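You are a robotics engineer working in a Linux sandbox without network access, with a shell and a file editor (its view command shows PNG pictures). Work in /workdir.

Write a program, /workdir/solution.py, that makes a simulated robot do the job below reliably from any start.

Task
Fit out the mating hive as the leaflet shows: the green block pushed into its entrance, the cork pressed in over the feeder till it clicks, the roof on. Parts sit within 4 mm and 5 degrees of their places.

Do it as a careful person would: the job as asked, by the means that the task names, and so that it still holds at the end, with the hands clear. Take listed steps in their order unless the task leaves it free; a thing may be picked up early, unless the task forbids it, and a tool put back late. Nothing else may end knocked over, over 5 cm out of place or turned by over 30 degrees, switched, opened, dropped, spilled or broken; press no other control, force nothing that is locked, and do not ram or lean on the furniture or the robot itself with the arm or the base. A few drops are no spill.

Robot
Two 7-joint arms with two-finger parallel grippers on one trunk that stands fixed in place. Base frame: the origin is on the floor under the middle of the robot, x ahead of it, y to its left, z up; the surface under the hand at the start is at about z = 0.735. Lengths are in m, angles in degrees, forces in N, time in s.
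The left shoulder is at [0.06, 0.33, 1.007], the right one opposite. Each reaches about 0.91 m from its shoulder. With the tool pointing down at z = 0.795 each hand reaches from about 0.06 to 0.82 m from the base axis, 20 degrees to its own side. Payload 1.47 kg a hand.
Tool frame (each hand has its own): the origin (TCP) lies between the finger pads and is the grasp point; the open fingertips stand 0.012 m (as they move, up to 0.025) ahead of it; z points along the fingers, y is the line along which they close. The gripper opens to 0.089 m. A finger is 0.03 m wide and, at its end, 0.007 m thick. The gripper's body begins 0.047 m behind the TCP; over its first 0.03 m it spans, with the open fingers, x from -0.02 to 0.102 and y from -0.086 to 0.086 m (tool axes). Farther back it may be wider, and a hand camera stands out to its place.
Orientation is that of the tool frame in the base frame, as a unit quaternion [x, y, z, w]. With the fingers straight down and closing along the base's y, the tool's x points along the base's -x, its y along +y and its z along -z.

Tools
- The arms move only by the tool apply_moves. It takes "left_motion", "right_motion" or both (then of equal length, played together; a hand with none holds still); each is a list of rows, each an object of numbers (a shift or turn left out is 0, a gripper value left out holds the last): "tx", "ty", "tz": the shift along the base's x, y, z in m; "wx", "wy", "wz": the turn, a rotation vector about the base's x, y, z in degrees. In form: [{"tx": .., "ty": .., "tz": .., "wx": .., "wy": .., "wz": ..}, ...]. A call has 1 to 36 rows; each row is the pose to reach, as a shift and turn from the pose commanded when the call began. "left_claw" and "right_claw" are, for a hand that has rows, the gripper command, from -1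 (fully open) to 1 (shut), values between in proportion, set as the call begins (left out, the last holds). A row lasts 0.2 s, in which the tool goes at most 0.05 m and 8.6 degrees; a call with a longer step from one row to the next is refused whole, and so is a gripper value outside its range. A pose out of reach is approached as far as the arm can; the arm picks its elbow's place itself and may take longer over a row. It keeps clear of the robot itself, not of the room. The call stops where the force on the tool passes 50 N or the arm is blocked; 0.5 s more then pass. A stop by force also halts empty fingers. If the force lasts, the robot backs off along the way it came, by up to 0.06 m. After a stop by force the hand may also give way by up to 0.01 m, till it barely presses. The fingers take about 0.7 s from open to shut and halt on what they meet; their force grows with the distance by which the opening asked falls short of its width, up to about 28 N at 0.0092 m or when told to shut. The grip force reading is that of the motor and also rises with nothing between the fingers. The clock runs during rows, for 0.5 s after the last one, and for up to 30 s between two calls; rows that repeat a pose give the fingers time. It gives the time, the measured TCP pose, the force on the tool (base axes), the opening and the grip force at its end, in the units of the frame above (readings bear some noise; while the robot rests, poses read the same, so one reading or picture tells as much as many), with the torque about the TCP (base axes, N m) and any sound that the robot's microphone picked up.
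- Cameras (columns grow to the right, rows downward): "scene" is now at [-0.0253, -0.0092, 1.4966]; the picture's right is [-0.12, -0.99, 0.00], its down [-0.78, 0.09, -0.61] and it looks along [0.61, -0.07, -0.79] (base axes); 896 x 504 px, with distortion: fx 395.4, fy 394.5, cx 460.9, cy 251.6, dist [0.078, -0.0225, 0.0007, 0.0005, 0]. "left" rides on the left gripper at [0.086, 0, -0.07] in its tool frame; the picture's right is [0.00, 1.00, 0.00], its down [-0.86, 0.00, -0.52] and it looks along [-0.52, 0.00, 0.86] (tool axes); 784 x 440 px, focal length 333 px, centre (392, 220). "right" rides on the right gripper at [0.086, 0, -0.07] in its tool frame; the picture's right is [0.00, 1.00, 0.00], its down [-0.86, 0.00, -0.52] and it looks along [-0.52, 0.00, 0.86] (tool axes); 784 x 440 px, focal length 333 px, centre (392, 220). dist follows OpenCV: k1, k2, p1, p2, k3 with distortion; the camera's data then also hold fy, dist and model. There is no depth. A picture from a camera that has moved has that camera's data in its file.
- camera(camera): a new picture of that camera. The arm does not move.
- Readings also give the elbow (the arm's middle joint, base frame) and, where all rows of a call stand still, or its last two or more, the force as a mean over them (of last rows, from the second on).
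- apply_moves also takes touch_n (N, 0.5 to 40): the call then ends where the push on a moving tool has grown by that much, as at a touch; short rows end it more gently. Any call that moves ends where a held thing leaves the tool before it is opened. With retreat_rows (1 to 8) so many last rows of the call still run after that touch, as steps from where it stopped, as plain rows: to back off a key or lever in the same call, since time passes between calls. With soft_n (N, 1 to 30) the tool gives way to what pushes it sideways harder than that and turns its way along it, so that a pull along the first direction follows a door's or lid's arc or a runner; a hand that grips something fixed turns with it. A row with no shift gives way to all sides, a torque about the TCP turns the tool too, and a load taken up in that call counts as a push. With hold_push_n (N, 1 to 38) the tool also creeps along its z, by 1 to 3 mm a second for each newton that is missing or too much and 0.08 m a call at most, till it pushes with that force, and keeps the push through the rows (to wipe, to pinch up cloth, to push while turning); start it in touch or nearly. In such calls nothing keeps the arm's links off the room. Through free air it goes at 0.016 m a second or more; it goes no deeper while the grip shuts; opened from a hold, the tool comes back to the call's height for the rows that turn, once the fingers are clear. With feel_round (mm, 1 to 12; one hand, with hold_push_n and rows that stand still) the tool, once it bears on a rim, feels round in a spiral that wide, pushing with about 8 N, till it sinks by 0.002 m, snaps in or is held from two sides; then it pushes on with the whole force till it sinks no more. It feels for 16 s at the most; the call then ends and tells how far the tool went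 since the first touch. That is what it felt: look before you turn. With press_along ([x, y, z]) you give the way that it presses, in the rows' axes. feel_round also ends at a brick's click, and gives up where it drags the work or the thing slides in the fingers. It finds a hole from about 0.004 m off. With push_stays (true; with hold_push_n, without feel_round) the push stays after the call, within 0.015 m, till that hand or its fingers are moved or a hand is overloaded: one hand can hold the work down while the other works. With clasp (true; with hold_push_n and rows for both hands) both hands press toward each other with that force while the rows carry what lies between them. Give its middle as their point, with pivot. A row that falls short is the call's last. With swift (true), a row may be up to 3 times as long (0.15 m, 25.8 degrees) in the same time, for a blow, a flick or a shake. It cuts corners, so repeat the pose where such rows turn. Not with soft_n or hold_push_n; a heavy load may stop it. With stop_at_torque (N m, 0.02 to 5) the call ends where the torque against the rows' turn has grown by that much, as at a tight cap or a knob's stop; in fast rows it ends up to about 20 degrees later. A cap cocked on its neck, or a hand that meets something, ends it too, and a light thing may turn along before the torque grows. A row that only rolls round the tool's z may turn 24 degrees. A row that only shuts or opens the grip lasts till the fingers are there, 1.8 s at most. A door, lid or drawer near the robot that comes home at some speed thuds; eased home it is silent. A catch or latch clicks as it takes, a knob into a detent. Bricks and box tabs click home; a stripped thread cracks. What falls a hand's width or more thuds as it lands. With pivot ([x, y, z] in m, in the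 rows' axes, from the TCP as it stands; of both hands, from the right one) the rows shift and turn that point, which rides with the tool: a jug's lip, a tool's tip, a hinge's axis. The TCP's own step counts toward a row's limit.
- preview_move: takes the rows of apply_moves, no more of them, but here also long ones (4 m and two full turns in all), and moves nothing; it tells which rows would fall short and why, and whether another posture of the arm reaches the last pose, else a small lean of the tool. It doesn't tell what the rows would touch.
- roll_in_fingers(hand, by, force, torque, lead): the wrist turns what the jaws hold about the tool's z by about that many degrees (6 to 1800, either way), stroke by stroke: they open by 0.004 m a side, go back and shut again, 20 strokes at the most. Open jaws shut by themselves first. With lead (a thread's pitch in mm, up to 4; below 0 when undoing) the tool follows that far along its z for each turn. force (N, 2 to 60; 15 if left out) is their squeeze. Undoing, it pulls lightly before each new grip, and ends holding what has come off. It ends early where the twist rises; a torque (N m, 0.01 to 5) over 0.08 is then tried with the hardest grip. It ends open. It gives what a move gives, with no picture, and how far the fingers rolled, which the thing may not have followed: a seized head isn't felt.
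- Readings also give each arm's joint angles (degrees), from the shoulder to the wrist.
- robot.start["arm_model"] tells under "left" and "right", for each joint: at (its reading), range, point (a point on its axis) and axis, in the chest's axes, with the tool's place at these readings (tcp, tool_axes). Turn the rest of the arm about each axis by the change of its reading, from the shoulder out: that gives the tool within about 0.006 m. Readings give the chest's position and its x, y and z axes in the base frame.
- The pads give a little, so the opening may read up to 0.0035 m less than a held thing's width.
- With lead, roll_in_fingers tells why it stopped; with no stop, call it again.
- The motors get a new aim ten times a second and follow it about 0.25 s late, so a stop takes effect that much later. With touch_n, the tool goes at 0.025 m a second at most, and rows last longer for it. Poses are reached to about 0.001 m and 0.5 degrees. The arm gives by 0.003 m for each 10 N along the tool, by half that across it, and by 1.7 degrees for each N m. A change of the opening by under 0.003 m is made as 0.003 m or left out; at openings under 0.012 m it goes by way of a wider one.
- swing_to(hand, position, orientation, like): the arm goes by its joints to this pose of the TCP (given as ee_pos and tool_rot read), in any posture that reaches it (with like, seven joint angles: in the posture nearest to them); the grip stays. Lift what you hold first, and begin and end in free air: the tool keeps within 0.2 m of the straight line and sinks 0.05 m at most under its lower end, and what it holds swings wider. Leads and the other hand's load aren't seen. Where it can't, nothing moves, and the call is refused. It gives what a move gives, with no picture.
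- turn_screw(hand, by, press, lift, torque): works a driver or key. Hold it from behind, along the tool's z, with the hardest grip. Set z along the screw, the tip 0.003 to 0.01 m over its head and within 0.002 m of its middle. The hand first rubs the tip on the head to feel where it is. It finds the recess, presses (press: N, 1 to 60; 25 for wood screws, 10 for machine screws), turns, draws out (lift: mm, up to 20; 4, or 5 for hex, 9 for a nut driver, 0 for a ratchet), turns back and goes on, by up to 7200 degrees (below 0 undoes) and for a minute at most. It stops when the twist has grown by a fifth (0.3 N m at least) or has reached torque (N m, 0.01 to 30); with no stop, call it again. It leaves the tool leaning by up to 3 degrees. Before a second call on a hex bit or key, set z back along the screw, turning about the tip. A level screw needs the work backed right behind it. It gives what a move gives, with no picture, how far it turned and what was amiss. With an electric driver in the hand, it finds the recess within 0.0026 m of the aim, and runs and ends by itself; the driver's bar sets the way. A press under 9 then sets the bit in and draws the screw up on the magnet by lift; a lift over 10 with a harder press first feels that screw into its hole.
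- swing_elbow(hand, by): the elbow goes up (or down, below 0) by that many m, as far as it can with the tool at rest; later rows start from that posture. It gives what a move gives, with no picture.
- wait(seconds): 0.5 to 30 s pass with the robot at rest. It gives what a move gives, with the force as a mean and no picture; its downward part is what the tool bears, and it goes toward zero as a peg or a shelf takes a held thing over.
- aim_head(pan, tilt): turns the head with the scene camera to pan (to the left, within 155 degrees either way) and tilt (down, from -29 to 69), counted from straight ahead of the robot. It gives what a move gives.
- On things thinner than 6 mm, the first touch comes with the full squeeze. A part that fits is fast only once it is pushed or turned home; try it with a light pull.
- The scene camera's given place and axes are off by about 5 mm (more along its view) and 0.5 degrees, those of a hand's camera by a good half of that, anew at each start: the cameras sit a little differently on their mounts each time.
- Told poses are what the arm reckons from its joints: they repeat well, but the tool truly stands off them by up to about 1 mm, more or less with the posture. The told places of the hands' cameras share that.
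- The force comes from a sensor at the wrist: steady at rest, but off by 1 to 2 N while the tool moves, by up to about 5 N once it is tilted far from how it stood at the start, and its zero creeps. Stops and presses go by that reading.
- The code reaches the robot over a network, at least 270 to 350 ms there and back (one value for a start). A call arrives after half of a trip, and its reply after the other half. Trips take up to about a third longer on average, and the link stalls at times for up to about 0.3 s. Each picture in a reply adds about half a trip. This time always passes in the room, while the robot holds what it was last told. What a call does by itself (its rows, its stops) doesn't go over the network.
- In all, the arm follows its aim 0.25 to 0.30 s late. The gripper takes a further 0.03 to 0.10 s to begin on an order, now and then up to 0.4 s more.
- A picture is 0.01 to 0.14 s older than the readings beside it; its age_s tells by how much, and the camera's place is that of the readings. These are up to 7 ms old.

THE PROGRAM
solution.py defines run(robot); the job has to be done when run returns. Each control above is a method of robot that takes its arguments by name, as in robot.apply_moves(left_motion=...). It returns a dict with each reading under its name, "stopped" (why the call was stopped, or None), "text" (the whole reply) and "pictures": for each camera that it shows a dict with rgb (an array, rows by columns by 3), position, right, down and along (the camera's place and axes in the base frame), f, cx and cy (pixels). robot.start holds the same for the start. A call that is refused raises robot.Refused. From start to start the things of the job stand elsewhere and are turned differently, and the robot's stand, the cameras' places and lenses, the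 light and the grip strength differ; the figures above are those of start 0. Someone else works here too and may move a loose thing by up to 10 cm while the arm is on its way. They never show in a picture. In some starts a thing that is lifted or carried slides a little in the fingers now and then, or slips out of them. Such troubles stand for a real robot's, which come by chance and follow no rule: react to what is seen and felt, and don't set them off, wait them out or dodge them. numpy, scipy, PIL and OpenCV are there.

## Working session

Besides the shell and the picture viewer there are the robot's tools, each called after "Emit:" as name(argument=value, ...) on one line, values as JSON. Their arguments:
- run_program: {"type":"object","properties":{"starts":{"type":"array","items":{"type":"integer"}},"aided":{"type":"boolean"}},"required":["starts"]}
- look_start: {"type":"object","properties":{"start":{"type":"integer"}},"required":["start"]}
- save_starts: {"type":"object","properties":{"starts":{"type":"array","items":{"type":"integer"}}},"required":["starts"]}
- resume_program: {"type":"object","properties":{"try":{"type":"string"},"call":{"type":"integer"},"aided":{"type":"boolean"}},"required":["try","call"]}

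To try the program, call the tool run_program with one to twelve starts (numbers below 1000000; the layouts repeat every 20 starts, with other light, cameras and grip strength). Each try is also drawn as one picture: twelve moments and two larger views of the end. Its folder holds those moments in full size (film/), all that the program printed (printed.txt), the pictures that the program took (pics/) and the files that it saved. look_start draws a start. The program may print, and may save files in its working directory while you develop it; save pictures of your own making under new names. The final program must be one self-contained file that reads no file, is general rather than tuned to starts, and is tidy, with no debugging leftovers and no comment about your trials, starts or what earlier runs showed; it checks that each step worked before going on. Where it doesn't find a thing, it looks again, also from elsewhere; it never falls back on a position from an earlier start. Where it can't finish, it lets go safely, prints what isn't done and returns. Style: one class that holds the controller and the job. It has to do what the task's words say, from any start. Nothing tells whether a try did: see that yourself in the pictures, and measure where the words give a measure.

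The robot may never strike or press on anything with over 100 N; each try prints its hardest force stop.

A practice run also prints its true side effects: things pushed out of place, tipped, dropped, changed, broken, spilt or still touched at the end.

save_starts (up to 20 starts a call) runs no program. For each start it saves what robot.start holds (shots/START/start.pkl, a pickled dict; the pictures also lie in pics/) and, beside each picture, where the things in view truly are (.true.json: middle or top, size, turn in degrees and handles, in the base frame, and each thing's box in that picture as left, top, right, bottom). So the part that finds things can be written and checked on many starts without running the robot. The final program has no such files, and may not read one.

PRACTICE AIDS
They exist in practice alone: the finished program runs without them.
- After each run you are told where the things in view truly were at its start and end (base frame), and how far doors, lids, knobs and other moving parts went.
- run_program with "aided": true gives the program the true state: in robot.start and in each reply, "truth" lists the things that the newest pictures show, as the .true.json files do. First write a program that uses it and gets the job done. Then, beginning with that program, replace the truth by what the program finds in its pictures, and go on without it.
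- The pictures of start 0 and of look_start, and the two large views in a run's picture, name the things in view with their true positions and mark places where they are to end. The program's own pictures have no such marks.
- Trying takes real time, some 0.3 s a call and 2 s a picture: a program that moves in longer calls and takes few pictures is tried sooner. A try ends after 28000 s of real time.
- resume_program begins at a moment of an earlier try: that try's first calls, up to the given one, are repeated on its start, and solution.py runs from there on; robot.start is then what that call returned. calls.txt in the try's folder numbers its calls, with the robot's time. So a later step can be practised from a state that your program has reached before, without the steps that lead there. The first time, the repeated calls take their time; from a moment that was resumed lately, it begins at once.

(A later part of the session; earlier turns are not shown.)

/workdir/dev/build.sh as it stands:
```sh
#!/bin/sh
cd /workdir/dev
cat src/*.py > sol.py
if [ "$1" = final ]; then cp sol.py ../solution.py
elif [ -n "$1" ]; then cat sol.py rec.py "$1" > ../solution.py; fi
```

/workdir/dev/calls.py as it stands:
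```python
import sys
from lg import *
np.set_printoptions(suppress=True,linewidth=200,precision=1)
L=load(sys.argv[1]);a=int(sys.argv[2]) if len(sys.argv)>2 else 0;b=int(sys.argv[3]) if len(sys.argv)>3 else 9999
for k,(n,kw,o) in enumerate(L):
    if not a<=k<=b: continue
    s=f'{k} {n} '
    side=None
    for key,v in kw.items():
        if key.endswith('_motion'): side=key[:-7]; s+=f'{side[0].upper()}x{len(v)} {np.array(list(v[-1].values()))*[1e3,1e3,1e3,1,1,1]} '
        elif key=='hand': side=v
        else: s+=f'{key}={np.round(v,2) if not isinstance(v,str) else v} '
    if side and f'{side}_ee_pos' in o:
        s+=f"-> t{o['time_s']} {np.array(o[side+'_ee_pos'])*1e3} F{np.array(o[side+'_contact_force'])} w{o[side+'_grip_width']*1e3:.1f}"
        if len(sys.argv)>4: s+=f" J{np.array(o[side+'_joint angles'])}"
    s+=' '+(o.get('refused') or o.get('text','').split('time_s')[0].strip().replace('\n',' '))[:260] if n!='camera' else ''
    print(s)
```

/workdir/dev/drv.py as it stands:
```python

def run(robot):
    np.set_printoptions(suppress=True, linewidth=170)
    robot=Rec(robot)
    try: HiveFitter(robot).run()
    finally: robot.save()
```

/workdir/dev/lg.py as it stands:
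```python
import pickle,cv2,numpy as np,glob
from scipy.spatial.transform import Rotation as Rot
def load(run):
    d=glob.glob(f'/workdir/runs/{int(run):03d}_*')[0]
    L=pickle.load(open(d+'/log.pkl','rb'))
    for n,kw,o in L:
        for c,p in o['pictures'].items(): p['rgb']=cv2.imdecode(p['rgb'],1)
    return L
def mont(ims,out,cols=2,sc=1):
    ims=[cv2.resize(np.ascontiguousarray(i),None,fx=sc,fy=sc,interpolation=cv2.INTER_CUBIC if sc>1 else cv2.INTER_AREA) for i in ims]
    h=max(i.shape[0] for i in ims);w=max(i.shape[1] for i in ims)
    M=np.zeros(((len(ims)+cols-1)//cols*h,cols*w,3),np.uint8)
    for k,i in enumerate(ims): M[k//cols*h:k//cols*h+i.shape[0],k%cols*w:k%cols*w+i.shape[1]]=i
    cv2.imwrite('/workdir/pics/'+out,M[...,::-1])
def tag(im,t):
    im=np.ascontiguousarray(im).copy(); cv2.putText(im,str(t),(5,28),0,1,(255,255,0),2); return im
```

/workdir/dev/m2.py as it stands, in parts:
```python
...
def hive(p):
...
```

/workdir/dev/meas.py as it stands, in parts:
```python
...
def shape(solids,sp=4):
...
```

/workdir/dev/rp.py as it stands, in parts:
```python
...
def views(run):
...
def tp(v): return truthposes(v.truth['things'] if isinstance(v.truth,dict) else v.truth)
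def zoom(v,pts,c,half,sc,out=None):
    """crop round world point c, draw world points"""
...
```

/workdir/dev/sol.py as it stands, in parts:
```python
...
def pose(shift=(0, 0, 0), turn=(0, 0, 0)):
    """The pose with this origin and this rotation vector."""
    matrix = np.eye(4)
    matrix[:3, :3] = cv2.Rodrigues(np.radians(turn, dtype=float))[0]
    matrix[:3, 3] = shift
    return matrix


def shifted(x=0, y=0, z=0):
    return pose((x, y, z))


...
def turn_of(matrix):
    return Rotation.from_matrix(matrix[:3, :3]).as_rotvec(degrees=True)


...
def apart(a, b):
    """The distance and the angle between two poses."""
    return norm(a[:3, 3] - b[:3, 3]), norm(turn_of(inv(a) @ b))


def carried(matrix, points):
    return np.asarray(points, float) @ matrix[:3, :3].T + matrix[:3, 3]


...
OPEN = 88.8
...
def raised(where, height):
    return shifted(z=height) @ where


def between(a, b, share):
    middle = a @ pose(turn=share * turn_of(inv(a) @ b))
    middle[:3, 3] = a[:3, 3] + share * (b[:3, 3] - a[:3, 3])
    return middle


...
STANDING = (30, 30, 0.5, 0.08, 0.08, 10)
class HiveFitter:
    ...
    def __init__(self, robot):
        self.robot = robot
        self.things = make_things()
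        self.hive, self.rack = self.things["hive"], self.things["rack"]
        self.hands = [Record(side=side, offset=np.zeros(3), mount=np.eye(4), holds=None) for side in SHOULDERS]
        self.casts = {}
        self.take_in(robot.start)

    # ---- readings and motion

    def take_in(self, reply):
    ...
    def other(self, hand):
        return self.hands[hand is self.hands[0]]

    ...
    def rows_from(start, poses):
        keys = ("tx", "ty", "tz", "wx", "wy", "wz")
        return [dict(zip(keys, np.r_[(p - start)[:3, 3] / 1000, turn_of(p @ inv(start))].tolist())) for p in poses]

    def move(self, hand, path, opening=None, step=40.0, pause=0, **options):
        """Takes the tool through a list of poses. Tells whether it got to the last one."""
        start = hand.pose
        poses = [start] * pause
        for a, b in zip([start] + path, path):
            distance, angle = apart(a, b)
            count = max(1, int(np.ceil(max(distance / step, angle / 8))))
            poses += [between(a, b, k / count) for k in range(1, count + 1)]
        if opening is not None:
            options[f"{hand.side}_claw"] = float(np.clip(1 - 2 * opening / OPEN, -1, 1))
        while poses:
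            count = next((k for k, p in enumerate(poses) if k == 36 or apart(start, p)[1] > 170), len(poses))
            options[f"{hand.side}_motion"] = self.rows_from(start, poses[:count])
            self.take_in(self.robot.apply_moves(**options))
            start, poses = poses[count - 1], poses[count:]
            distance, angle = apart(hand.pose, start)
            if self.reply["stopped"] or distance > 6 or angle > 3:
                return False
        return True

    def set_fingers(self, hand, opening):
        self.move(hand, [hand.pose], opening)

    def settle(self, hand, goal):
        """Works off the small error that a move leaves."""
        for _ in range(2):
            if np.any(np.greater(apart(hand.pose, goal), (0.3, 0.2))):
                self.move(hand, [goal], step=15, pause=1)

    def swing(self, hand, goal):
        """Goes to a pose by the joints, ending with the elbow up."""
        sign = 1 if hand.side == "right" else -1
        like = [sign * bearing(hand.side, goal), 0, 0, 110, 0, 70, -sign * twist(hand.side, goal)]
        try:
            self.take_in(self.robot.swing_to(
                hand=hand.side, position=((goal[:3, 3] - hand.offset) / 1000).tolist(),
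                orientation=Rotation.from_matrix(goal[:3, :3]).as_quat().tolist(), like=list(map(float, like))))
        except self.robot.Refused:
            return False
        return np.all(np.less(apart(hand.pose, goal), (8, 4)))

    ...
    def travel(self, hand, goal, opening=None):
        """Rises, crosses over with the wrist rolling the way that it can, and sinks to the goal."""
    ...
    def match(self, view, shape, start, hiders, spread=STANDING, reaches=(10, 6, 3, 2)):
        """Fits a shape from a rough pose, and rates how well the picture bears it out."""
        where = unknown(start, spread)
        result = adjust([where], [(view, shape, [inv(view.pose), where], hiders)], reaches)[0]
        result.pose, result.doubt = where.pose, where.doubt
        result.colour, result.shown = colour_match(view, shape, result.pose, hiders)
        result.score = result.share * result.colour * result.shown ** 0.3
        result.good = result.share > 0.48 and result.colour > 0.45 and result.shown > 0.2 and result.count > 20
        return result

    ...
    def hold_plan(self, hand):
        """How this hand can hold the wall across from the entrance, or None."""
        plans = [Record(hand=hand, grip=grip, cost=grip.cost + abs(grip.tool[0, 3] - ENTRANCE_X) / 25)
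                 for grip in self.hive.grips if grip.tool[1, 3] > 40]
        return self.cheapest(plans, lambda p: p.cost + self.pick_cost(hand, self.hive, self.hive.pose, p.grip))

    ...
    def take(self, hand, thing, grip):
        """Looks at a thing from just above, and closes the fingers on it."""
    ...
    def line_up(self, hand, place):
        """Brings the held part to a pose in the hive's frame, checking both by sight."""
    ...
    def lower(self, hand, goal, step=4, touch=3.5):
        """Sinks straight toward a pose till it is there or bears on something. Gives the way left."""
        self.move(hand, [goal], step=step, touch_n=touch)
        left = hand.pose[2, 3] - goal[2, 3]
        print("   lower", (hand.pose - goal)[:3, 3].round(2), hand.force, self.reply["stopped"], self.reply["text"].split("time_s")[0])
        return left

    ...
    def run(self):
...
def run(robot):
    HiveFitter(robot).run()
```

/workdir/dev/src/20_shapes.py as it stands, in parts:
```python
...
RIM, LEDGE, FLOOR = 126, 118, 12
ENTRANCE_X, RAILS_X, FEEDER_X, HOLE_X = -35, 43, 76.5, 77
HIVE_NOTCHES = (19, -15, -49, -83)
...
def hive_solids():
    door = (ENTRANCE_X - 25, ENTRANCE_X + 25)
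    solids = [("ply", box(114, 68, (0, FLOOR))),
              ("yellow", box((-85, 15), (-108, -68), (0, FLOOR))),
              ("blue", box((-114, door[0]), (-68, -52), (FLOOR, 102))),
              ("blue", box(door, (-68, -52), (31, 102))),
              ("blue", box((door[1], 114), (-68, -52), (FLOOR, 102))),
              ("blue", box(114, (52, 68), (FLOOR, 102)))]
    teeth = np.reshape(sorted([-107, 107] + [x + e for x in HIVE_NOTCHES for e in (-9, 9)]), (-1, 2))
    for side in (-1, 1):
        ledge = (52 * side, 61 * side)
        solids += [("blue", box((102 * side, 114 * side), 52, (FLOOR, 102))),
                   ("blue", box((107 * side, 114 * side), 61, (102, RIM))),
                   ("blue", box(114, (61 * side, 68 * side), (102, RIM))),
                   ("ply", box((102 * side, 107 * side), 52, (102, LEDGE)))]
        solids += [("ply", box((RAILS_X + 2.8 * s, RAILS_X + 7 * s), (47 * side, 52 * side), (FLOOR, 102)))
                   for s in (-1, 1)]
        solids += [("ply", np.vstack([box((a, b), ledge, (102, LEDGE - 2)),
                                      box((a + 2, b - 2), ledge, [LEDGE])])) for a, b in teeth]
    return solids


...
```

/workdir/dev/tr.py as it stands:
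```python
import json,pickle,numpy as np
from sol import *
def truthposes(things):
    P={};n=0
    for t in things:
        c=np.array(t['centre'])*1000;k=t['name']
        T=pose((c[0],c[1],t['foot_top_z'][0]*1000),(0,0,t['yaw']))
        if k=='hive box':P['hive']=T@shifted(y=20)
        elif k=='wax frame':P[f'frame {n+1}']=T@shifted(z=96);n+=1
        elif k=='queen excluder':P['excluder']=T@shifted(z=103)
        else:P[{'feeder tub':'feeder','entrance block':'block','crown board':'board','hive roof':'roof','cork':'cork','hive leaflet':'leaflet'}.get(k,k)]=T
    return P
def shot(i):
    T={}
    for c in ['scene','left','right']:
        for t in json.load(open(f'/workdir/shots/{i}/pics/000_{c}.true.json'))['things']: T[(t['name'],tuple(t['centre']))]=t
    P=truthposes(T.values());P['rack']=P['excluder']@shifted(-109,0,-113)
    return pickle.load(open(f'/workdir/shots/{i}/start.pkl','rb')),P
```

View /workdir/pics/a.png

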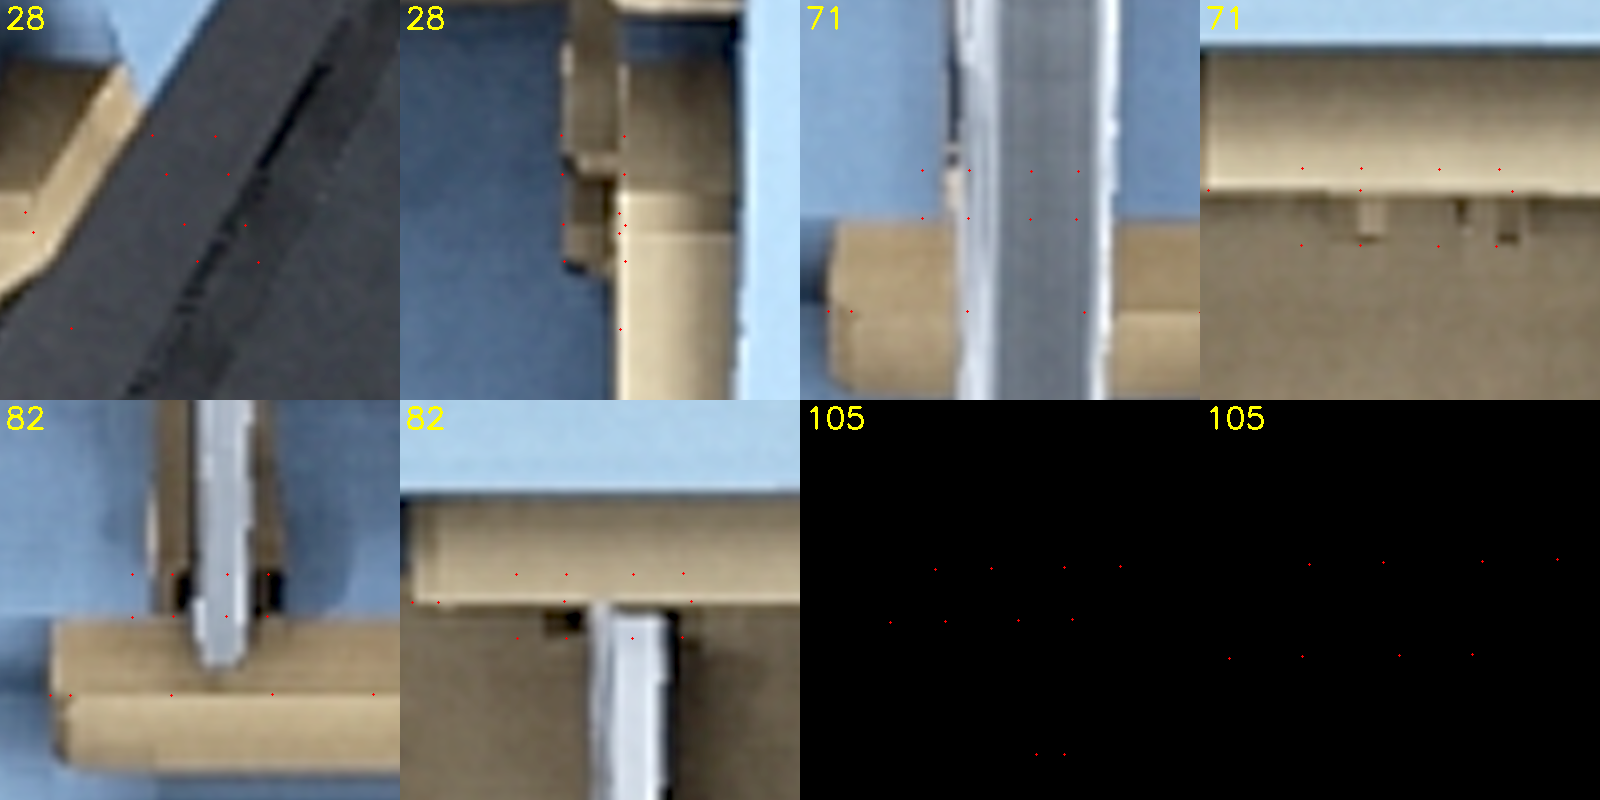

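```bash
cd /workdir/dev; sed -i 's/= -35, 43, 76.5, 77/= -35, 45, 76.5, 77/; s/(RAILS_X + 2.8 \* s, RAILS_X + 7 \* s)/(RAILS_X + 3 * s, RAILS_X + 6.5 * s)/' src/20_shapes.py; sh build.sh; cat > t5.py <<'E'
from rp import *
L,J,V=views(5);ims=[]
B=J.things['block']
for k in (39,49,53,75,28,15):
    v=V[k];P=tp(v)
    hid=v.hiders+[(B.shape,P['block'])] if 'block' in P else v.hiders
    if k!=15:
        r=J.match(v,J.hive.shape,P['hive'],hid,(3,3,1,1,1,1) if k==49 else STANDING);H=r.pose;print(k,H[:3,3],turn_of(H),P['hive'][:3,3],r.share,r.count,r.doubt)
    pts=np.array([(x,y,z) for x in (-60,-10) for y in (-68,-52) for z in (12,31)],float);pts=carried(H,pts)
    if k in(39,49,53,15):
        r=J.match(v,B.shape,P['block'],v.hiders,(3,3,1,1,1,3),(6,4,2,2));X=inv(H)@r.pose;print('  block',X[:3,3],turn_of(X),r.share,r.count,r.doubt)
        ims.append(zoom(v,np.vstack([pts,carried(r.pose,B.shape.corners)]),carried(H,(-35,-75,20)) if k!=15 else r.pose[:3,3],100,4))
    else: ims.append(zoom(v,pts,carried(H,(-35,-52,20)),50,8))
mont(ims,'a.png',3,0.8)
E
python3 t5.py
```

```text
39 [ 481.71 -132.68  735.33] [ -0.02  -0.01 -88.7 ] [ 480.   -132.65  735.  ] 0.8709677419354839 81 [0.46 0.46 0.26 0.08 0.07 0.16]
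  block [-37.51 -97.27  12.6 ] [-0.43  0.08 -0.48] 0.48333333333333334 58 [0.41 1.07 0.59 0.76 0.75 1.23]
49 [ 496.73 -134.1   735.61] [ -0.22  -0.27 -89.17] [ 494.   -133.65  735.  ] 0.6541353383458647 87 [0.2  0.22 0.68 0.45 0.15 0.14]
  block [-35.55 -87.2   14.77] [-0.08  0.33  0.1 ] 0.25210084033613445 30 [0.69 1.18 0.91 0.99 0.92 1.28]
53 [ 485.06 -132.54  735.31] [ -0.01   0.01 -88.72] [ 484.   -132.65  735.  ] 0.7845303867403315 142 [0.14 0.12 0.18 0.08 0.07 0.08]
  block [-46.55 -89.14  11.55] [0.22 0.22 1.31] 0.528169014084507 75 [0.25 0.23 0.31 0.85 0.75 0.53]
75 [ 491.69 -132.33  734.63] [ -0.02  -0.03 -89.02] [ 492.   -132.65  735.  ] 0.8415937803692906 866 [0.09 0.1  0.1  0.05 0.06 0.03]
28 [ 479.29 -131.11  734.84] [ -0.02   0.   -88.82] [ 480.   -131.65  735.  ] 0.813986013986014 582 [0.1  0.13 0.08 0.06 0.04 0.05]
  block [-403.76   56.49    0.02] [   0.85   -1.52 -133.33] 0.8194444444444444 118 [0.22 0.35 0.35 0.38 0.64 0.44]
```

View /workdir/pics/a.png

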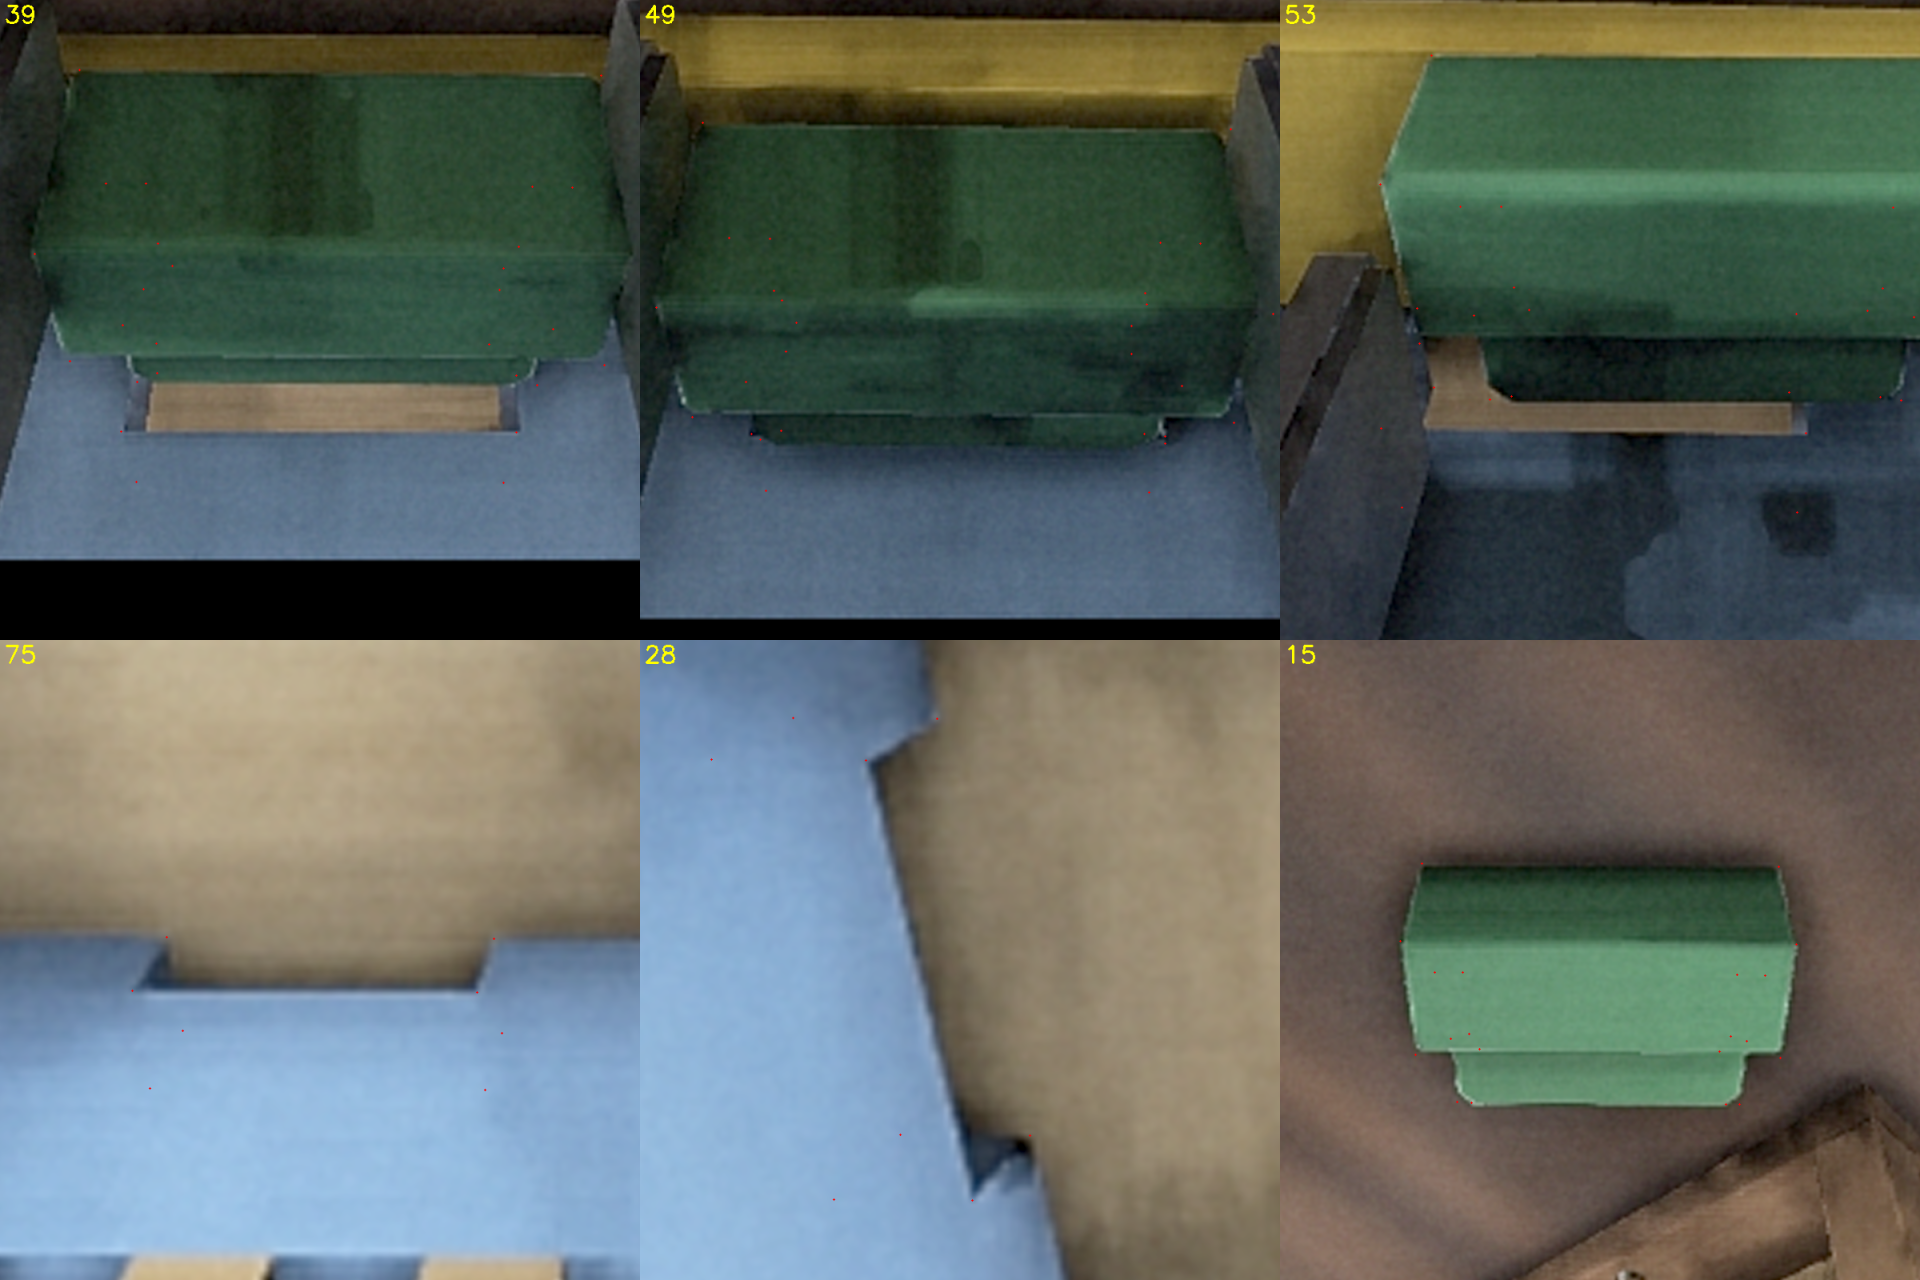

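```bash
cd /workdir/dev; head -42 ../runs/005_start18/calls.txt | cut -c1-150 | tail -12
python3 - <<'E'
from lg import *
np.set_printoptions(suppress=True,precision=1,linewidth=200)
L=load(5)
aim={s:np.array(L[0][2][s+'_ee_pos'])*1e3 for s in('left','right')}
E=[]
for k,(n,kw,o) in enumerate(L):
    if n!='apply_moves':continue
    for s in aim:
        if s+'_motion' in kw:
            r=kw[s+'_motion'][-1];d=np.array([r['tx'],r['ty'],r['tz']])*1e3;aim[s]=aim[s]+d;m=np.array(o[s+'_ee_pos'])*1e3
            e=m-aim[s]
            if o['stopped'] or np.abs(e).max()>3: print(k,s,'resync',e,o['stopped'] and o['stopped'][:30]);aim[s]=m.copy()
            elif 57<k<125: print(k,s[0],d,e,end=' | ')
print(L[223][2]['text'][-400:]);print(L[230][2]['heard'],repr(L[230][2]['text'][-200:]))
E
```

```text
31 84.0 s apply_moves
32 86.5 s apply_moves
33 87.9 s apply_moves
34 89.2 s apply_moves
35 90.7 s apply_moves
36 91.0 s camera
37 93.2 s apply_moves
38 94.5 s apply_moves
39 94.9 s camera
40 96.5 s apply_moves
41 97.8 s apply_moves
42 99.7 s apply_moves
43 left resync [-5.1 -2.1  1.5] None
44 left resync [-3.6 -2.   1.4] None
45 left resync [-3.5 -1.8  1.2] None
47 left resync [-5.6 -4.5  3. ] None
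50 left resync [ 1.6 -4.3  4.6] None
51 left resync [12.7  6.9  1.2] None
52 left resync [ -1.5   7.4 -16.3] None
57 left resync [5.8 0.4 4. ] None
58 l [-5.7 47.3 13.2] [-0.7  0.5 -0.6] | 59 r [ 150.5  550.  -159.5] [-0.4  0.2  0. ] | 61 r [ -0.4   1.4 -29.7] [-0.5 -0.1 -0.6] | 62 r [0.1 0.3 0.6] [-0.4 -0.9  0.2] | 63 r [-0.2  0.8 -0.9] [ 0.1 -0.4 -0.1] | 64 r [ -0.5  -0.4 -39.7] [-0.5 -0.3 -0.3] | 65 r [ 0.6 -0.1  0.2] [ 0.  -0.4 -0.2] | 66 r [-0.5  0.1 -0.2] [-0.6  0.1 -0.3] | 67 r [0. 0. 0.] [-0.5  0.  -0.3] | 68 r [ 0.  0. 12.] [-0.4 -0.4  0.5] | 69 r [  0.   0. 100.] [-0.5  0.  -0.8] | 70 r [  -0.7 -196.8   15.9] [ 0.1 -0.5 -0.2] | 72 r [12.9 -1.6 -0.7] [ 0.1 -0.1 -0.1] | 73 r [ 0.  -0.4 -0.1] [-0.5 -0.7 -0.1] | 74 r [ 0.6  0.6 -0. ] [-0.6  0.  -0.2] | 76 r [ 0.1 -0.   0.1] [-0.6 -0.2 -0.5] | 77 r [0.1 0.2 0.3] [-0.7 -0.3 -0.6] | 78 right resync [-0.4 -1.  69.6] stopped in row 15 (right hand)
79 r [0. 0. 0.] [0.3 1.1 0.1] | 80 r [ 0.  0. 70.] [-0.1  1.   0.2] | 81 r [0. 0. 0.] [-0.1  1.   0. ] | 83 r [-226.4  360.3 -103.7] [ 1.   0.5 -0.4] | 85 r [ -1.7   1.1 -29.9] [0.1 1.3 0.8] | 86 r [ 0.9 -0.8 -1.2] [-0.2  0.8  0.5] | 87 r [0.4 0.5 0.4] [-0.2  1.5  0.7] | 88 r [ -0.   -0.8 -40.2] [0.2 0.4 0.4] | 89 r [-0.4  1.1  0.4] [0.2 0.7 0.7] | 90 r [-0.  -0.3 -0.3] [-0.   1.   0.9] | 91 r [0. 0. 0.] [0.3 0.9 1. ] | 92 r [ 0.  0. 12.] [0.3 0.3 0.3] | 93 r [ 0.  0. 28.] [-0.2  0.8  0.6] | 94 r [ 227.3 -397.7   98.8] [0.5 0.1 1. ] | 96 r [-0.8  1.1 -0.2] [0.3 0.8 0.5] | 97 r [ 0.2 -0.6  0.5] [0.3 0.9 0.9] | 98 r [  -0.1   -0.2 -107.5] [0.6 0.8 0.9] | 99 right resync [0.1 1.1 2.2] stopped in row 7 (right hand):
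100 r [0. 0. 0.] [ 0.   0.  -0.1] | 101 r [ 0.  0. 70.] [-0.4  0.   0.3] | 102 r [0. 0. 0.] [ 0.  -0.3  0.1] | 104 r [-11.9 320.4  16.8] [ 0.4  0.2 -0.4] | 106 r [ -1.8   0.8 -29.3] [-0.1 -0.3  0.4] | 107 r [ 0.4  0.6 -0.8] [-0.5 -0.1  0.1] | 108 r [ 0.4 -0.2  0.3] [0.2 0.1 0. ] | 109 r [ -0.8  -0.2 -39.9] [ 0.1 -0.2 -0.4] | 110 r [0.1 0.3 0.4] [ 0.2 -0.4  0.3] | 111 r [-0.2  0.2 -0.7] [ 0.2 -0.3  0.2] | 112 r [0. 0. 0.] [ 0.1 -0.2  0.4] | 113 r [ 0.  0. 12.] [ 0.2 -0.4  0.5] | 114 r [ 0.  0. 94.] [-0.3 -0.3 -0.4] | 115 r [  11.1 -226.7   14.4] [ 0.3 -0.6  0.9] | 117 r [ 0.9 -1.1  0.1] [-0.3 -0.1  0.2] | 118 r [ 0.5 -0.5  0.7] [ 0.  -0.9  0.3] | 119 r [ -0.3   0.8 -88.1] [ 0.4 -1.1 -0.6] | 121 r [ 0.1  0.5 -0.1] [ 0.6 -0.2 -0.5] | 122 r [-0.2 -0.8 -0.1] [-0.5  0.6 -0.3] | 123 right resync [-0.6  0.8  1.8] stopped in row 11 (right hand)
124 r [0. 0. 0.] [ 0.  -0.1  0. ] | 151 left resync [-0.4 -1.4  1.4] stopped in row 11 (left hand):
175 left resync [0.7 0.4 4.4] stopped in row 11 (left hand):
201 left resync [-0.9  0.1  2.2] stopped in row 5 (left hand): 
222 right resync [ 0.  -0.5  7.7] stopped in row 7 (right hand):
223 right resync [ 0.8 -3.8 -4.1] None
225 right resync [-4.9 -1.2 -7.9] None
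227 right resync [-0.3  1.   6.6] stopped in row 8 (right hand):
230 right resync [ 4.6  2.9 -1.4] None
231 right resync [ -4.9   2.5 -20.9] None
249 right resync [ 1.6 -0.6 18.8] stopped in row 11 (right hand)
6
right_finger_force: 27.7
right_joint angles: [34.7, -1.4, -25.5, 134.0, 20.4, 43.3, -86.0]
right_elbow: [0.106, -0.3259, 1.301]
right joints allow a turn about the tool's z of: [260.0, -90.0]
the right tool went since the first touch: [0.0, -0.0046, -0.0001]
chest position: [-0.0001, 0.0, 1.0069]
chest axes: [[1.0, 0.0, 0.0], [0.0, 1.0, -0.0001], [0.0, 0.0001, 1.0]]
head pan, tilt: [-17.1, 59.2]
snap " about the tool's z of: [260.0, -90.0]\nchest position: [-0.0007, 0.0001, 1.0071]\nchest axes: [[1.0, 0.0, 0.0009], [0.0, 1.0, -0.0001], [-0.0009, 0.0001, 1.0]]\nhead pan, tilt: [-17.1, 59.2]\nheard: snap"
```

```bash
cd /workdir/dev; export OMP_NUM_THREADS=1 OPENBLAS_NUM_THREADS=1
python3 - <<'E'
p='src/50_job.py';s=open(p).read()
a=s.index("    def move(self");b=s.index("    def set_fingers")
s=s[:a]+'''    def move(self, hand, path, opening=None, step=40.0, pause=0, **options):
        """Takes the tool through a list of poses. Tells whether it got to the last one."""
        start = pose(hand.offset) @ hand.aim
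        poses = [start] * pause
        for a, b in zip([start] + path, path):
            distance, angle = apart(a, b)
            count = max(1, int(np.ceil(max(distance / step, angle / 8))))
            poses += [between(a, b, k / count) for k in range(1, count + 1)]
        if opening is not None:
            options[f"{hand.side}_claw"] = float(np.clip(1 - 2 * opening / OPEN, -1, 1))
        while poses:
            count = next((k for k, p in enumerate(poses) if k == 36 or apart(start, p)[1] > 170), len(poses))
            options[f"{hand.side}_motion"] = self.rows_from(start, poses[:count])
            self.take_in(self.robot.apply_moves(**options))
            end, poses = poses[count - 1], poses[count:]
            short = np.any(np.greater(apart(hand.pose, end), (4 + 0.7 * norm(hand.force), 3)))
            if self.reply["stopped"] and "touch_n" in options:
                way = (end - start)[:3, 3]
                end = between(start, end, (hand.pose - start)[:3, 3] @ way / (way @ way))
            elif self.reply["stopped"] or short:
                end = hand.pose
            start, hand.aim = end, pose(-hand.offset) @ end
            if self.reply["stopped"] or short:
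                return False
        return True

    def nudge(self, hand, way, **options):
        """Shifts the tool from where it was last told to be."""
        return self.move(hand, [pose(hand.offset + way) @ hand.aim], **options)

'''+s[b:]
s=s.replace("self.move(hand, [hand.pose], opening)","self.move(hand, [], opening, pause=1)")
s=s.replace('''        self.take_in(robot.start)
''','''        self.take_in(robot.start)
        for hand in self.hands:
            hand.aim = hand.pose
''')
s=s.replace('''            return False
        return np.all(np.less(apart(hand.pose, goal), (8, 4)))''','''            return False
        hand.aim = pose(-hand.offset) @ hand.pose
        return np.all(np.less(apart(hand.pose, goal), (8, 4)))''')
a=s.index("    def settle(");b=s.index("    def swing(")
s=s[:a]+'''    def settle(self, hand, goal):
        if np.any(np.greater(apart(pose(hand.offset) @ hand.aim, goal), (0.3, 0.2))):
            self.move(hand, [goal], step=15)

'''+s[b:]
s=s.replace("result.shown > 0.2 and result.count > 20","result.count > 20")
open(p,'w').write(s)
E
cat > rec.py <<'E'

import pickle as _pk, time as _tm
class Rec:
    """dev only: logs every call and reply"""
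    def __init__(s,robot):
        s._r=robot; s.start=robot.start; s.Refused=robot.Refused; s.log=[('start',{},s._slim(robot.start))]; s.job=None; s.snaps={}; s.truth=None
    def _slim(s,o):
        d=dict(o); d['pictures']={c:{k:(v if k!='rgb' else cv2.imencode('.png',v)[1]) for k,v in p.items()} for c,p in o.get('pictures',{}).items()}
        return d
    def snap(s):
        J=s.job
        if J: s.snaps[len(s.log)-1]=_pk.dumps(dict(things={n:{k:v for k,v in vars(t).items() if k not in('shape','grips','seats','turns')} for n,t in J.things.items()},
            hands=[{k:(v.name if k=='holds' and v else v) for k,v in vars(h).items()} for h in J.hands],
            rest={k:v for k,v in vars(J).items() if k not in('robot','things','hands','hive','rack','reply') and not callable(v)}))
    def __getattr__(s,n):
        f=getattr(s._r,n)
        def g(**kw):
            s.snap()
            try: o=f(**kw)
            except s.Refused as e:
                s.log.append((n,kw,{'refused':str(e),'pictures':{}})); raise
            if o.get('truth'): s.truth=o['truth']
            if o.get('heard'): print('   HEARD',len(s.log),o['heard'])
            s.log.append((n,kw,s._slim(o))); return o
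        return g
    def save(s): _pk.dump(s.log,open('log.pkl','wb')); _pk.dump(s.snaps,open('snaps.pkl','wb'))
def restore(J,blob):
    import base64,zlib
    d=_pk.loads(zlib.decompress(base64.b64decode(blob)))
    for n,t in d['things'].items(): vars(J.things[n]).update(t)
    for h,v in zip(J.hands,d['hands']):
        vars(h).update(v); h.holds=J.things[h.holds] if h.holds else None
    vars(J).update(d['rest'])
def show_truth(R,*names):
    T=R.truth['things'] if isinstance(R.truth,dict) else R.truth
    print('   truth',[(t['name'],t['centre'],t['yaw'],t['tilt']) for t in T if any(n in t['name'] for n in names)])
E
cat > snap.py <<'E'
import sys,glob,pickle,base64,zlib
d=glob.glob(f'/workdir/runs/{int(sys.argv[1]):03d}_*')[0]
print('SNAP =',base64.b64encode(zlib.compress(pickle.load(open(d+'/snaps.pkl','rb'))[int(sys.argv[2])])))
E
cat > build.sh <<'E'
#!/bin/sh
# build.sh [final | drv.py [RUN CALL]]
cd /workdir/dev
cat src/*.py > sol.py
if [ "$1" = final ]; then cp sol.py ../solution.py
elif [ -n "$1" ]; then { cat sol.py rec.py; [ -n "$2" ] && python3 snap.py $2 $3; cat "$1"; } > ../solution.py; fi
E
cat > e1.py <<'E'
class X(HiveFitter):
    def push_block(self, hand, seat):
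        part, holder = hand.holds, self.other(hand)
        before = shifted(y=-22) @ seat
        self.travel(hand, self.hive.pose @ raised(before, 15) @ hand.grasp)
        self.take(holder, self.hive, self.hold_plan(holder).grip)
        holder.holds = None
        self.line_up(hand, raised(before, 4))
        self.lower(hand, self.hive.pose @ raised(before, -3) @ hand.grasp, 1.5, 2)
        print((inv(self.hive.pose) @ part.pose)[:3, 3].round(1))
        self.nudge(hand,(0,0,-1))
        H=self.hive.pose.copy();p0=holder.pose.copy()
        for k in range(30):
            self.nudge(hand, H[:3,1]*2, step=2)
            print("   push", k, (inv(H) @ part.pose)[:3, 3].round(1), (hand.force@H[:3,:3]).round(1), (holder.force@H[:3,:3]).round(1), ((holder.pose-p0)[:3, 3]@H[:3,:3]).round(1))
            if k%4==3: self.robot.camera(camera=hand.side); show_truth(self.robot,'hive box','block')
            if norm(hand.force)>25: break
        self.robot.camera(camera=hand.side); show_truth(self.robot,'hive box','block')
        raise SystemExit
def run(robot):
    np.set_printoptions(suppress=True, linewidth=170)
    robot=Rec(robot)
    try: robot.job=X(robot); robot.job.run()
    except SystemExit: pass
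    finally: robot.save()
E
sh build.sh e1.py
```

```text
(no output)
```

Emit:
run_program(starts=[18], aided=true)

```text
start 18: the program ran to its end; ended at 123 s after 65 calls; force stops 0; side effects: porch hive box is still touched; porch hive block is still touched; picture: runs/006_start18/film.png
truly, at the start (base frame, m): hive box middle [0.46, -0.132, 0.798], turned -89.0 degrees; wax frame middle [0.48, 0.194, 0.801], turned -90.0 degrees; wax frame middle [0.48, 0.152, 0.801], turned -90.0 degrees; wax frame middle [0.48, 0.11, 0.801], turned -90.0 degrees; wax frame middle [0.48, 0.068, 0.801], turned -90.0 degrees; queen excluder middle [0.48, 0.022, 0.796], turned -90.0 degrees; feeder tub middle [0.268, 0.187, 0.786], turned -138.0 degrees; entrance block middle [0.528, 0.275, 0.746], turned 138.0 degrees; crown board middle [0.268, -0.184, 0.747], turned -91.0 degrees; hive roof middle [0.453, -0.491, 0.776], turned 41.0 degrees; cork middle [0.344, 0.022, 0.747], turned 95.0 degrees; hive leaflet middle [0.735, -0.282, 0.868], turned -89.0 degrees
truly, at the end (base frame, m): hive box middle [0.472, -0.137, 0.8], turned -89.0 degrees; wax frame middle [0.48, 0.194, 0.801], turned -90.0 degrees; wax frame middle [0.48, 0.152, 0.801], turned -90.0 degrees; wax frame middle [0.48, 0.11, 0.801], turned -90.0 degrees; wax frame middle [0.48, 0.068, 0.801], turned -90.0 degrees; queen excluder middle [0.48, 0.022, 0.796], turned -90.0 degrees; feeder tub middle [0.268, 0.187, 0.786], turned -138.0 degrees; entrance block middle [0.421, -0.104, 0.76], turned -89.0 degrees; crown board middle [0.268, -0.184, 0.747], turned -91.0 degrees; hive roof middle [0.453, -0.491, 0.776], turned 41.0 degrees; cork middle [0.344, 0.022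, 0.747], turned 95.0 degrees; hive leaflet middle [0.735, -0.282, 0.868], turned -89.0 degrees
5] [ 0.   0.5 -0.2]
   truth [('hive box', [0.461, -0.133, 0.798], -89.0, 0), ('entrance block', [0.394, -0.099, 0.758], -89.0, 0)]
   push 4 [-34.5 -83.1  11.3] [-1.6 -3.1  4.5] [ 0.1  3.9 -0. ] [ 0.5  0.6 -1.5]
   push 5 [-34.5 -81.1  11.5] [-0.6 -3.8  5.8] [-0.6  4.   0.5] [ 0.3  0.5 -1.6]
   push 6 [-34.3 -79.1  11.9] [-0.8 -2.4  4.1] [0.1 2.7 0.4] [ 0.5  0.5 -1.7]
   push 7 [-33.9 -76.9  12.3] [ 0.1 -2.2  3.5] [-0.3  2.7  0.3] [ 0.2  0.5 -1.7]
   truth [('hive box', [0.461, -0.133, 0.798], -89.0, 0), ('entrance block', [0.402, -0.1, 0.759], -89.0, 0)]
   push 8 [-34.4 -75.   12.3] [-1.9 -3.7  5.3] [0.3 2.9 0.4] [ 0.3  0.7 -1.8]
   push 9 [-33.7 -74.1  12.3] [-2.9 -4.8  5.5] [0.4 3.4 0.5] [ 0.5  0.9 -1.8]
   push 10 [-33.7 -73.   12.5] [-1.3 -5.4  5.4] [0.7 4.  0.3] [ 0.7  1.4 -1.6]
   push 11 [-33.5 -71.9  12.6] [-1.5 -6.7  6.8] [0.8 5.2 0.2] [ 0.8  1.9 -1.4]
   truth [('hive box', [0.463, -0.134, 0.798], -89.0, 0), ('entrance block', [0.407, -0.101, 0.759], -89.0, 1)]
   push 12 [-32.9 -70.4  12.5] [-0.3 -7.7  5.2] [0.4 6.7 0.2] [ 1.2  2.5 -0.9]
   push 13 [-32.9 -69.4  12.5] [-1.9 -9.8  6.5] [ 0.5  8.1 -0. ] [ 1.5  3.2 -0.9]
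   push 14 [-32.9 -68.9  12.6] [ -2.1 -10.8   7.7] [ 0.5  8.8 -0.2] [ 1.3  3.5 -0.7]
   push 15 [-32.4 -67.7  12.8] [ -1.7 -12.    6.3] [1.  9.8 0.2] [ 1.7  4.1 -0.5]
   truth [('hive box', [0.465, -0.134, 0.799], -89.0, 0), ('entrance block', [0.411, -0.101, 0.76], -89.0, 1)]
   push 16 [-32.3 -66.2  12.9] [ -2.3 -13.    6. ] [ 1.5 10.8  0.4] [ 1.9  4.7 -0.1]
   push 17 [-32.2 -64.5  13.4] [ -1.3 -13.9   5.5] [ 1.7 11.9  0.1] [2.2 5.5 0.4]
   push 18 [-31.6 -63.4  13.4] [ -2.8 -15.1   6.9] [ 1.4 12.9  0.4] [2.4 6.  0.7]
   push 19 [-31.3 -62.4  13.4] [ -2.2 -17.    6.7] [ 1.4 14.5  0.4] [2.8 6.9 0.9]
   truth [('hive box', [0.468, -0.135, 0.799], -89.0, 1), ('entrance block', [0.416, -0.102, 0.76], -89.0, 1)]
   push 20 [-31.4 -61.4  13.3] [ -2.5 -17.7   7.3] [ 1.5 15.6  0.4] [3.  7.2 1.1]
   push 21 [-30.8 -60.   13.2] [ -2.6 -19.6   9. ] [ 1.8 16.3  0.3] [3.3 7.9 1.3]
   push 22 [-30.5 -59.1  13.4] [ -2.9 -21.2   8.8] [ 2.1 17.7  0.2] [3.9 8.7 1.5]
   push 23 [-30.7 -57.9  13.7] [ -2.9 -22.4   8.5] [ 2.6 19.2 -6. ] [3.9 9.3 2.2]
   truth [('hive box', [0.471, -0.136, 0.8], -89.0, 1), ('entrance block', [0.42, -0.103, 0.76], -89.0, 1)]
   push 24 [-29.8 -56.9  13.8] [ -4.3 -23.7  10.9] [ 3.1 20.1 -5.5] [ 4.3 10.1  2.6]
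   truth [('hive box', [0.472, -0.137, 0.8], -89.0, 1), ('entrance block', [0.421, -0.104, 0.76], -89.0, 1)]
```

```bash
cd /workdir/dev; sed -n 9,32p ../runs/006_start18/printed.txt; python3 - <<'E'
from lg import *
L=load(6)
ks=[k for k,(n,kw,o) in enumerate(L) if n=='camera'][-8:]
mont([tag(list(L[k][2]['pictures'].values())[0]['rgb'][200:,200:590],k) for k in ks],'a.png',4,1.2)
E
```

```text
block 30.4 ('left', np.float64(1.7), False, 8, 52)
   see block [0.6 0.9 1. ] 86 [ 0.23  0.77 -0.26] [0.   0.   1.21]
   grip 58.0 58 [-0.1  0.   0. ]
   see hive [0.84 0.87 0.93] 579 [-0.92 -1.49 -1.08] [-0.   -0.01  0.09]
   grip 16.0 16 [0.1 0.5 0.4]
   held block 0.37 46 [-1.32 -0.04  0.03] [ 0.01  0.06 -0.01] [0.63 0.3  0.68 0.27 0.61 0.28]
   see hive [0.76 0.93 0.16] 110 [1.33 1.68 0.68] [-0.01 -0.02 -0.25]
   line up 11.45 0.45
   held block 0.33 42 [-0.15 -0.    0.17] [-0.01  0.1   0.01] [0.62 0.38 0.68 0.27 0.56 0.28]
   see hive [0.91 0.89 0.1 ] 112 [-0.28 -0.1   0.04] [ 0.   -0.01  0.09]
   line up 0.79 0.32
   lower [0.3  0.12 2.47] [0.2 0.5 0.8] stopped in row 5 (left hand): the force on the tool changed by as much as was asked; the commanded pose now lies on the row's line, as far along as the tool got 
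[-35.1 -92.8  11.4]
   push 0 [-34.8 -91.2  11.3] [ 0.1 -0.   2.3] [-0.1 -1.5  1.4] [-0.1  0.   0. ]
   push 1 [-33.8 -89.4  11.4] [-0.  -0.5  3.2] [-1.2  0.6  0.3] [-0.1  0.   0. ]
   push 2 [-34.1 -87.3  11.5] [-1.2 -1.   4.1] [-0.4 -1.4  0.7] [-0.1  0.   0. ]
   push 3 [-35.  -84.8  11.3] [ 0.3 -0.7  2.9] [-1.   2.1  0.5] [ 0.   0.5 -0.2]
   truth [('hive box', [0.461, -0.133, 0.798], -89.0, 0), ('entrance block', [0.394, -0.099, 0.758], -89.0, 0)]
   push 4 [-34.5 -83.1  11.3] [-1.6 -3.1  4.5] [ 0.1  3.9 -0. ] [ 0.5  0.6 -1.5]
   push 5 [-34.5 -81.1  11.5] [-0.6 -3.8  5.8] [-0.6  4.   0.5] [ 0.3  0.5 -1.6]
   push 6 [-34.3 -79.1  11.9] [-0.8 -2.4  4.1] [0.1 2.7 0.4] [ 0.5  0.5 -1.7]
   push 7 [-33.9 -76.9  12.3] [ 0.1 -2.2  3.5] [-0.3  2.7  0.3] [ 0.2  0.5 -1.7]
   truth [('hive box', [0.461, -0.133, 0.798], -89.0, 0), ('entrance block', [0.402, -0.1, 0.759], -89.0, 0)]
   push 8 [-34.4 -75.   12.3] [-1.9 -3.7  5.3] [0.3 2.9 0.4] [ 0.3  0.7 -1.8]
```

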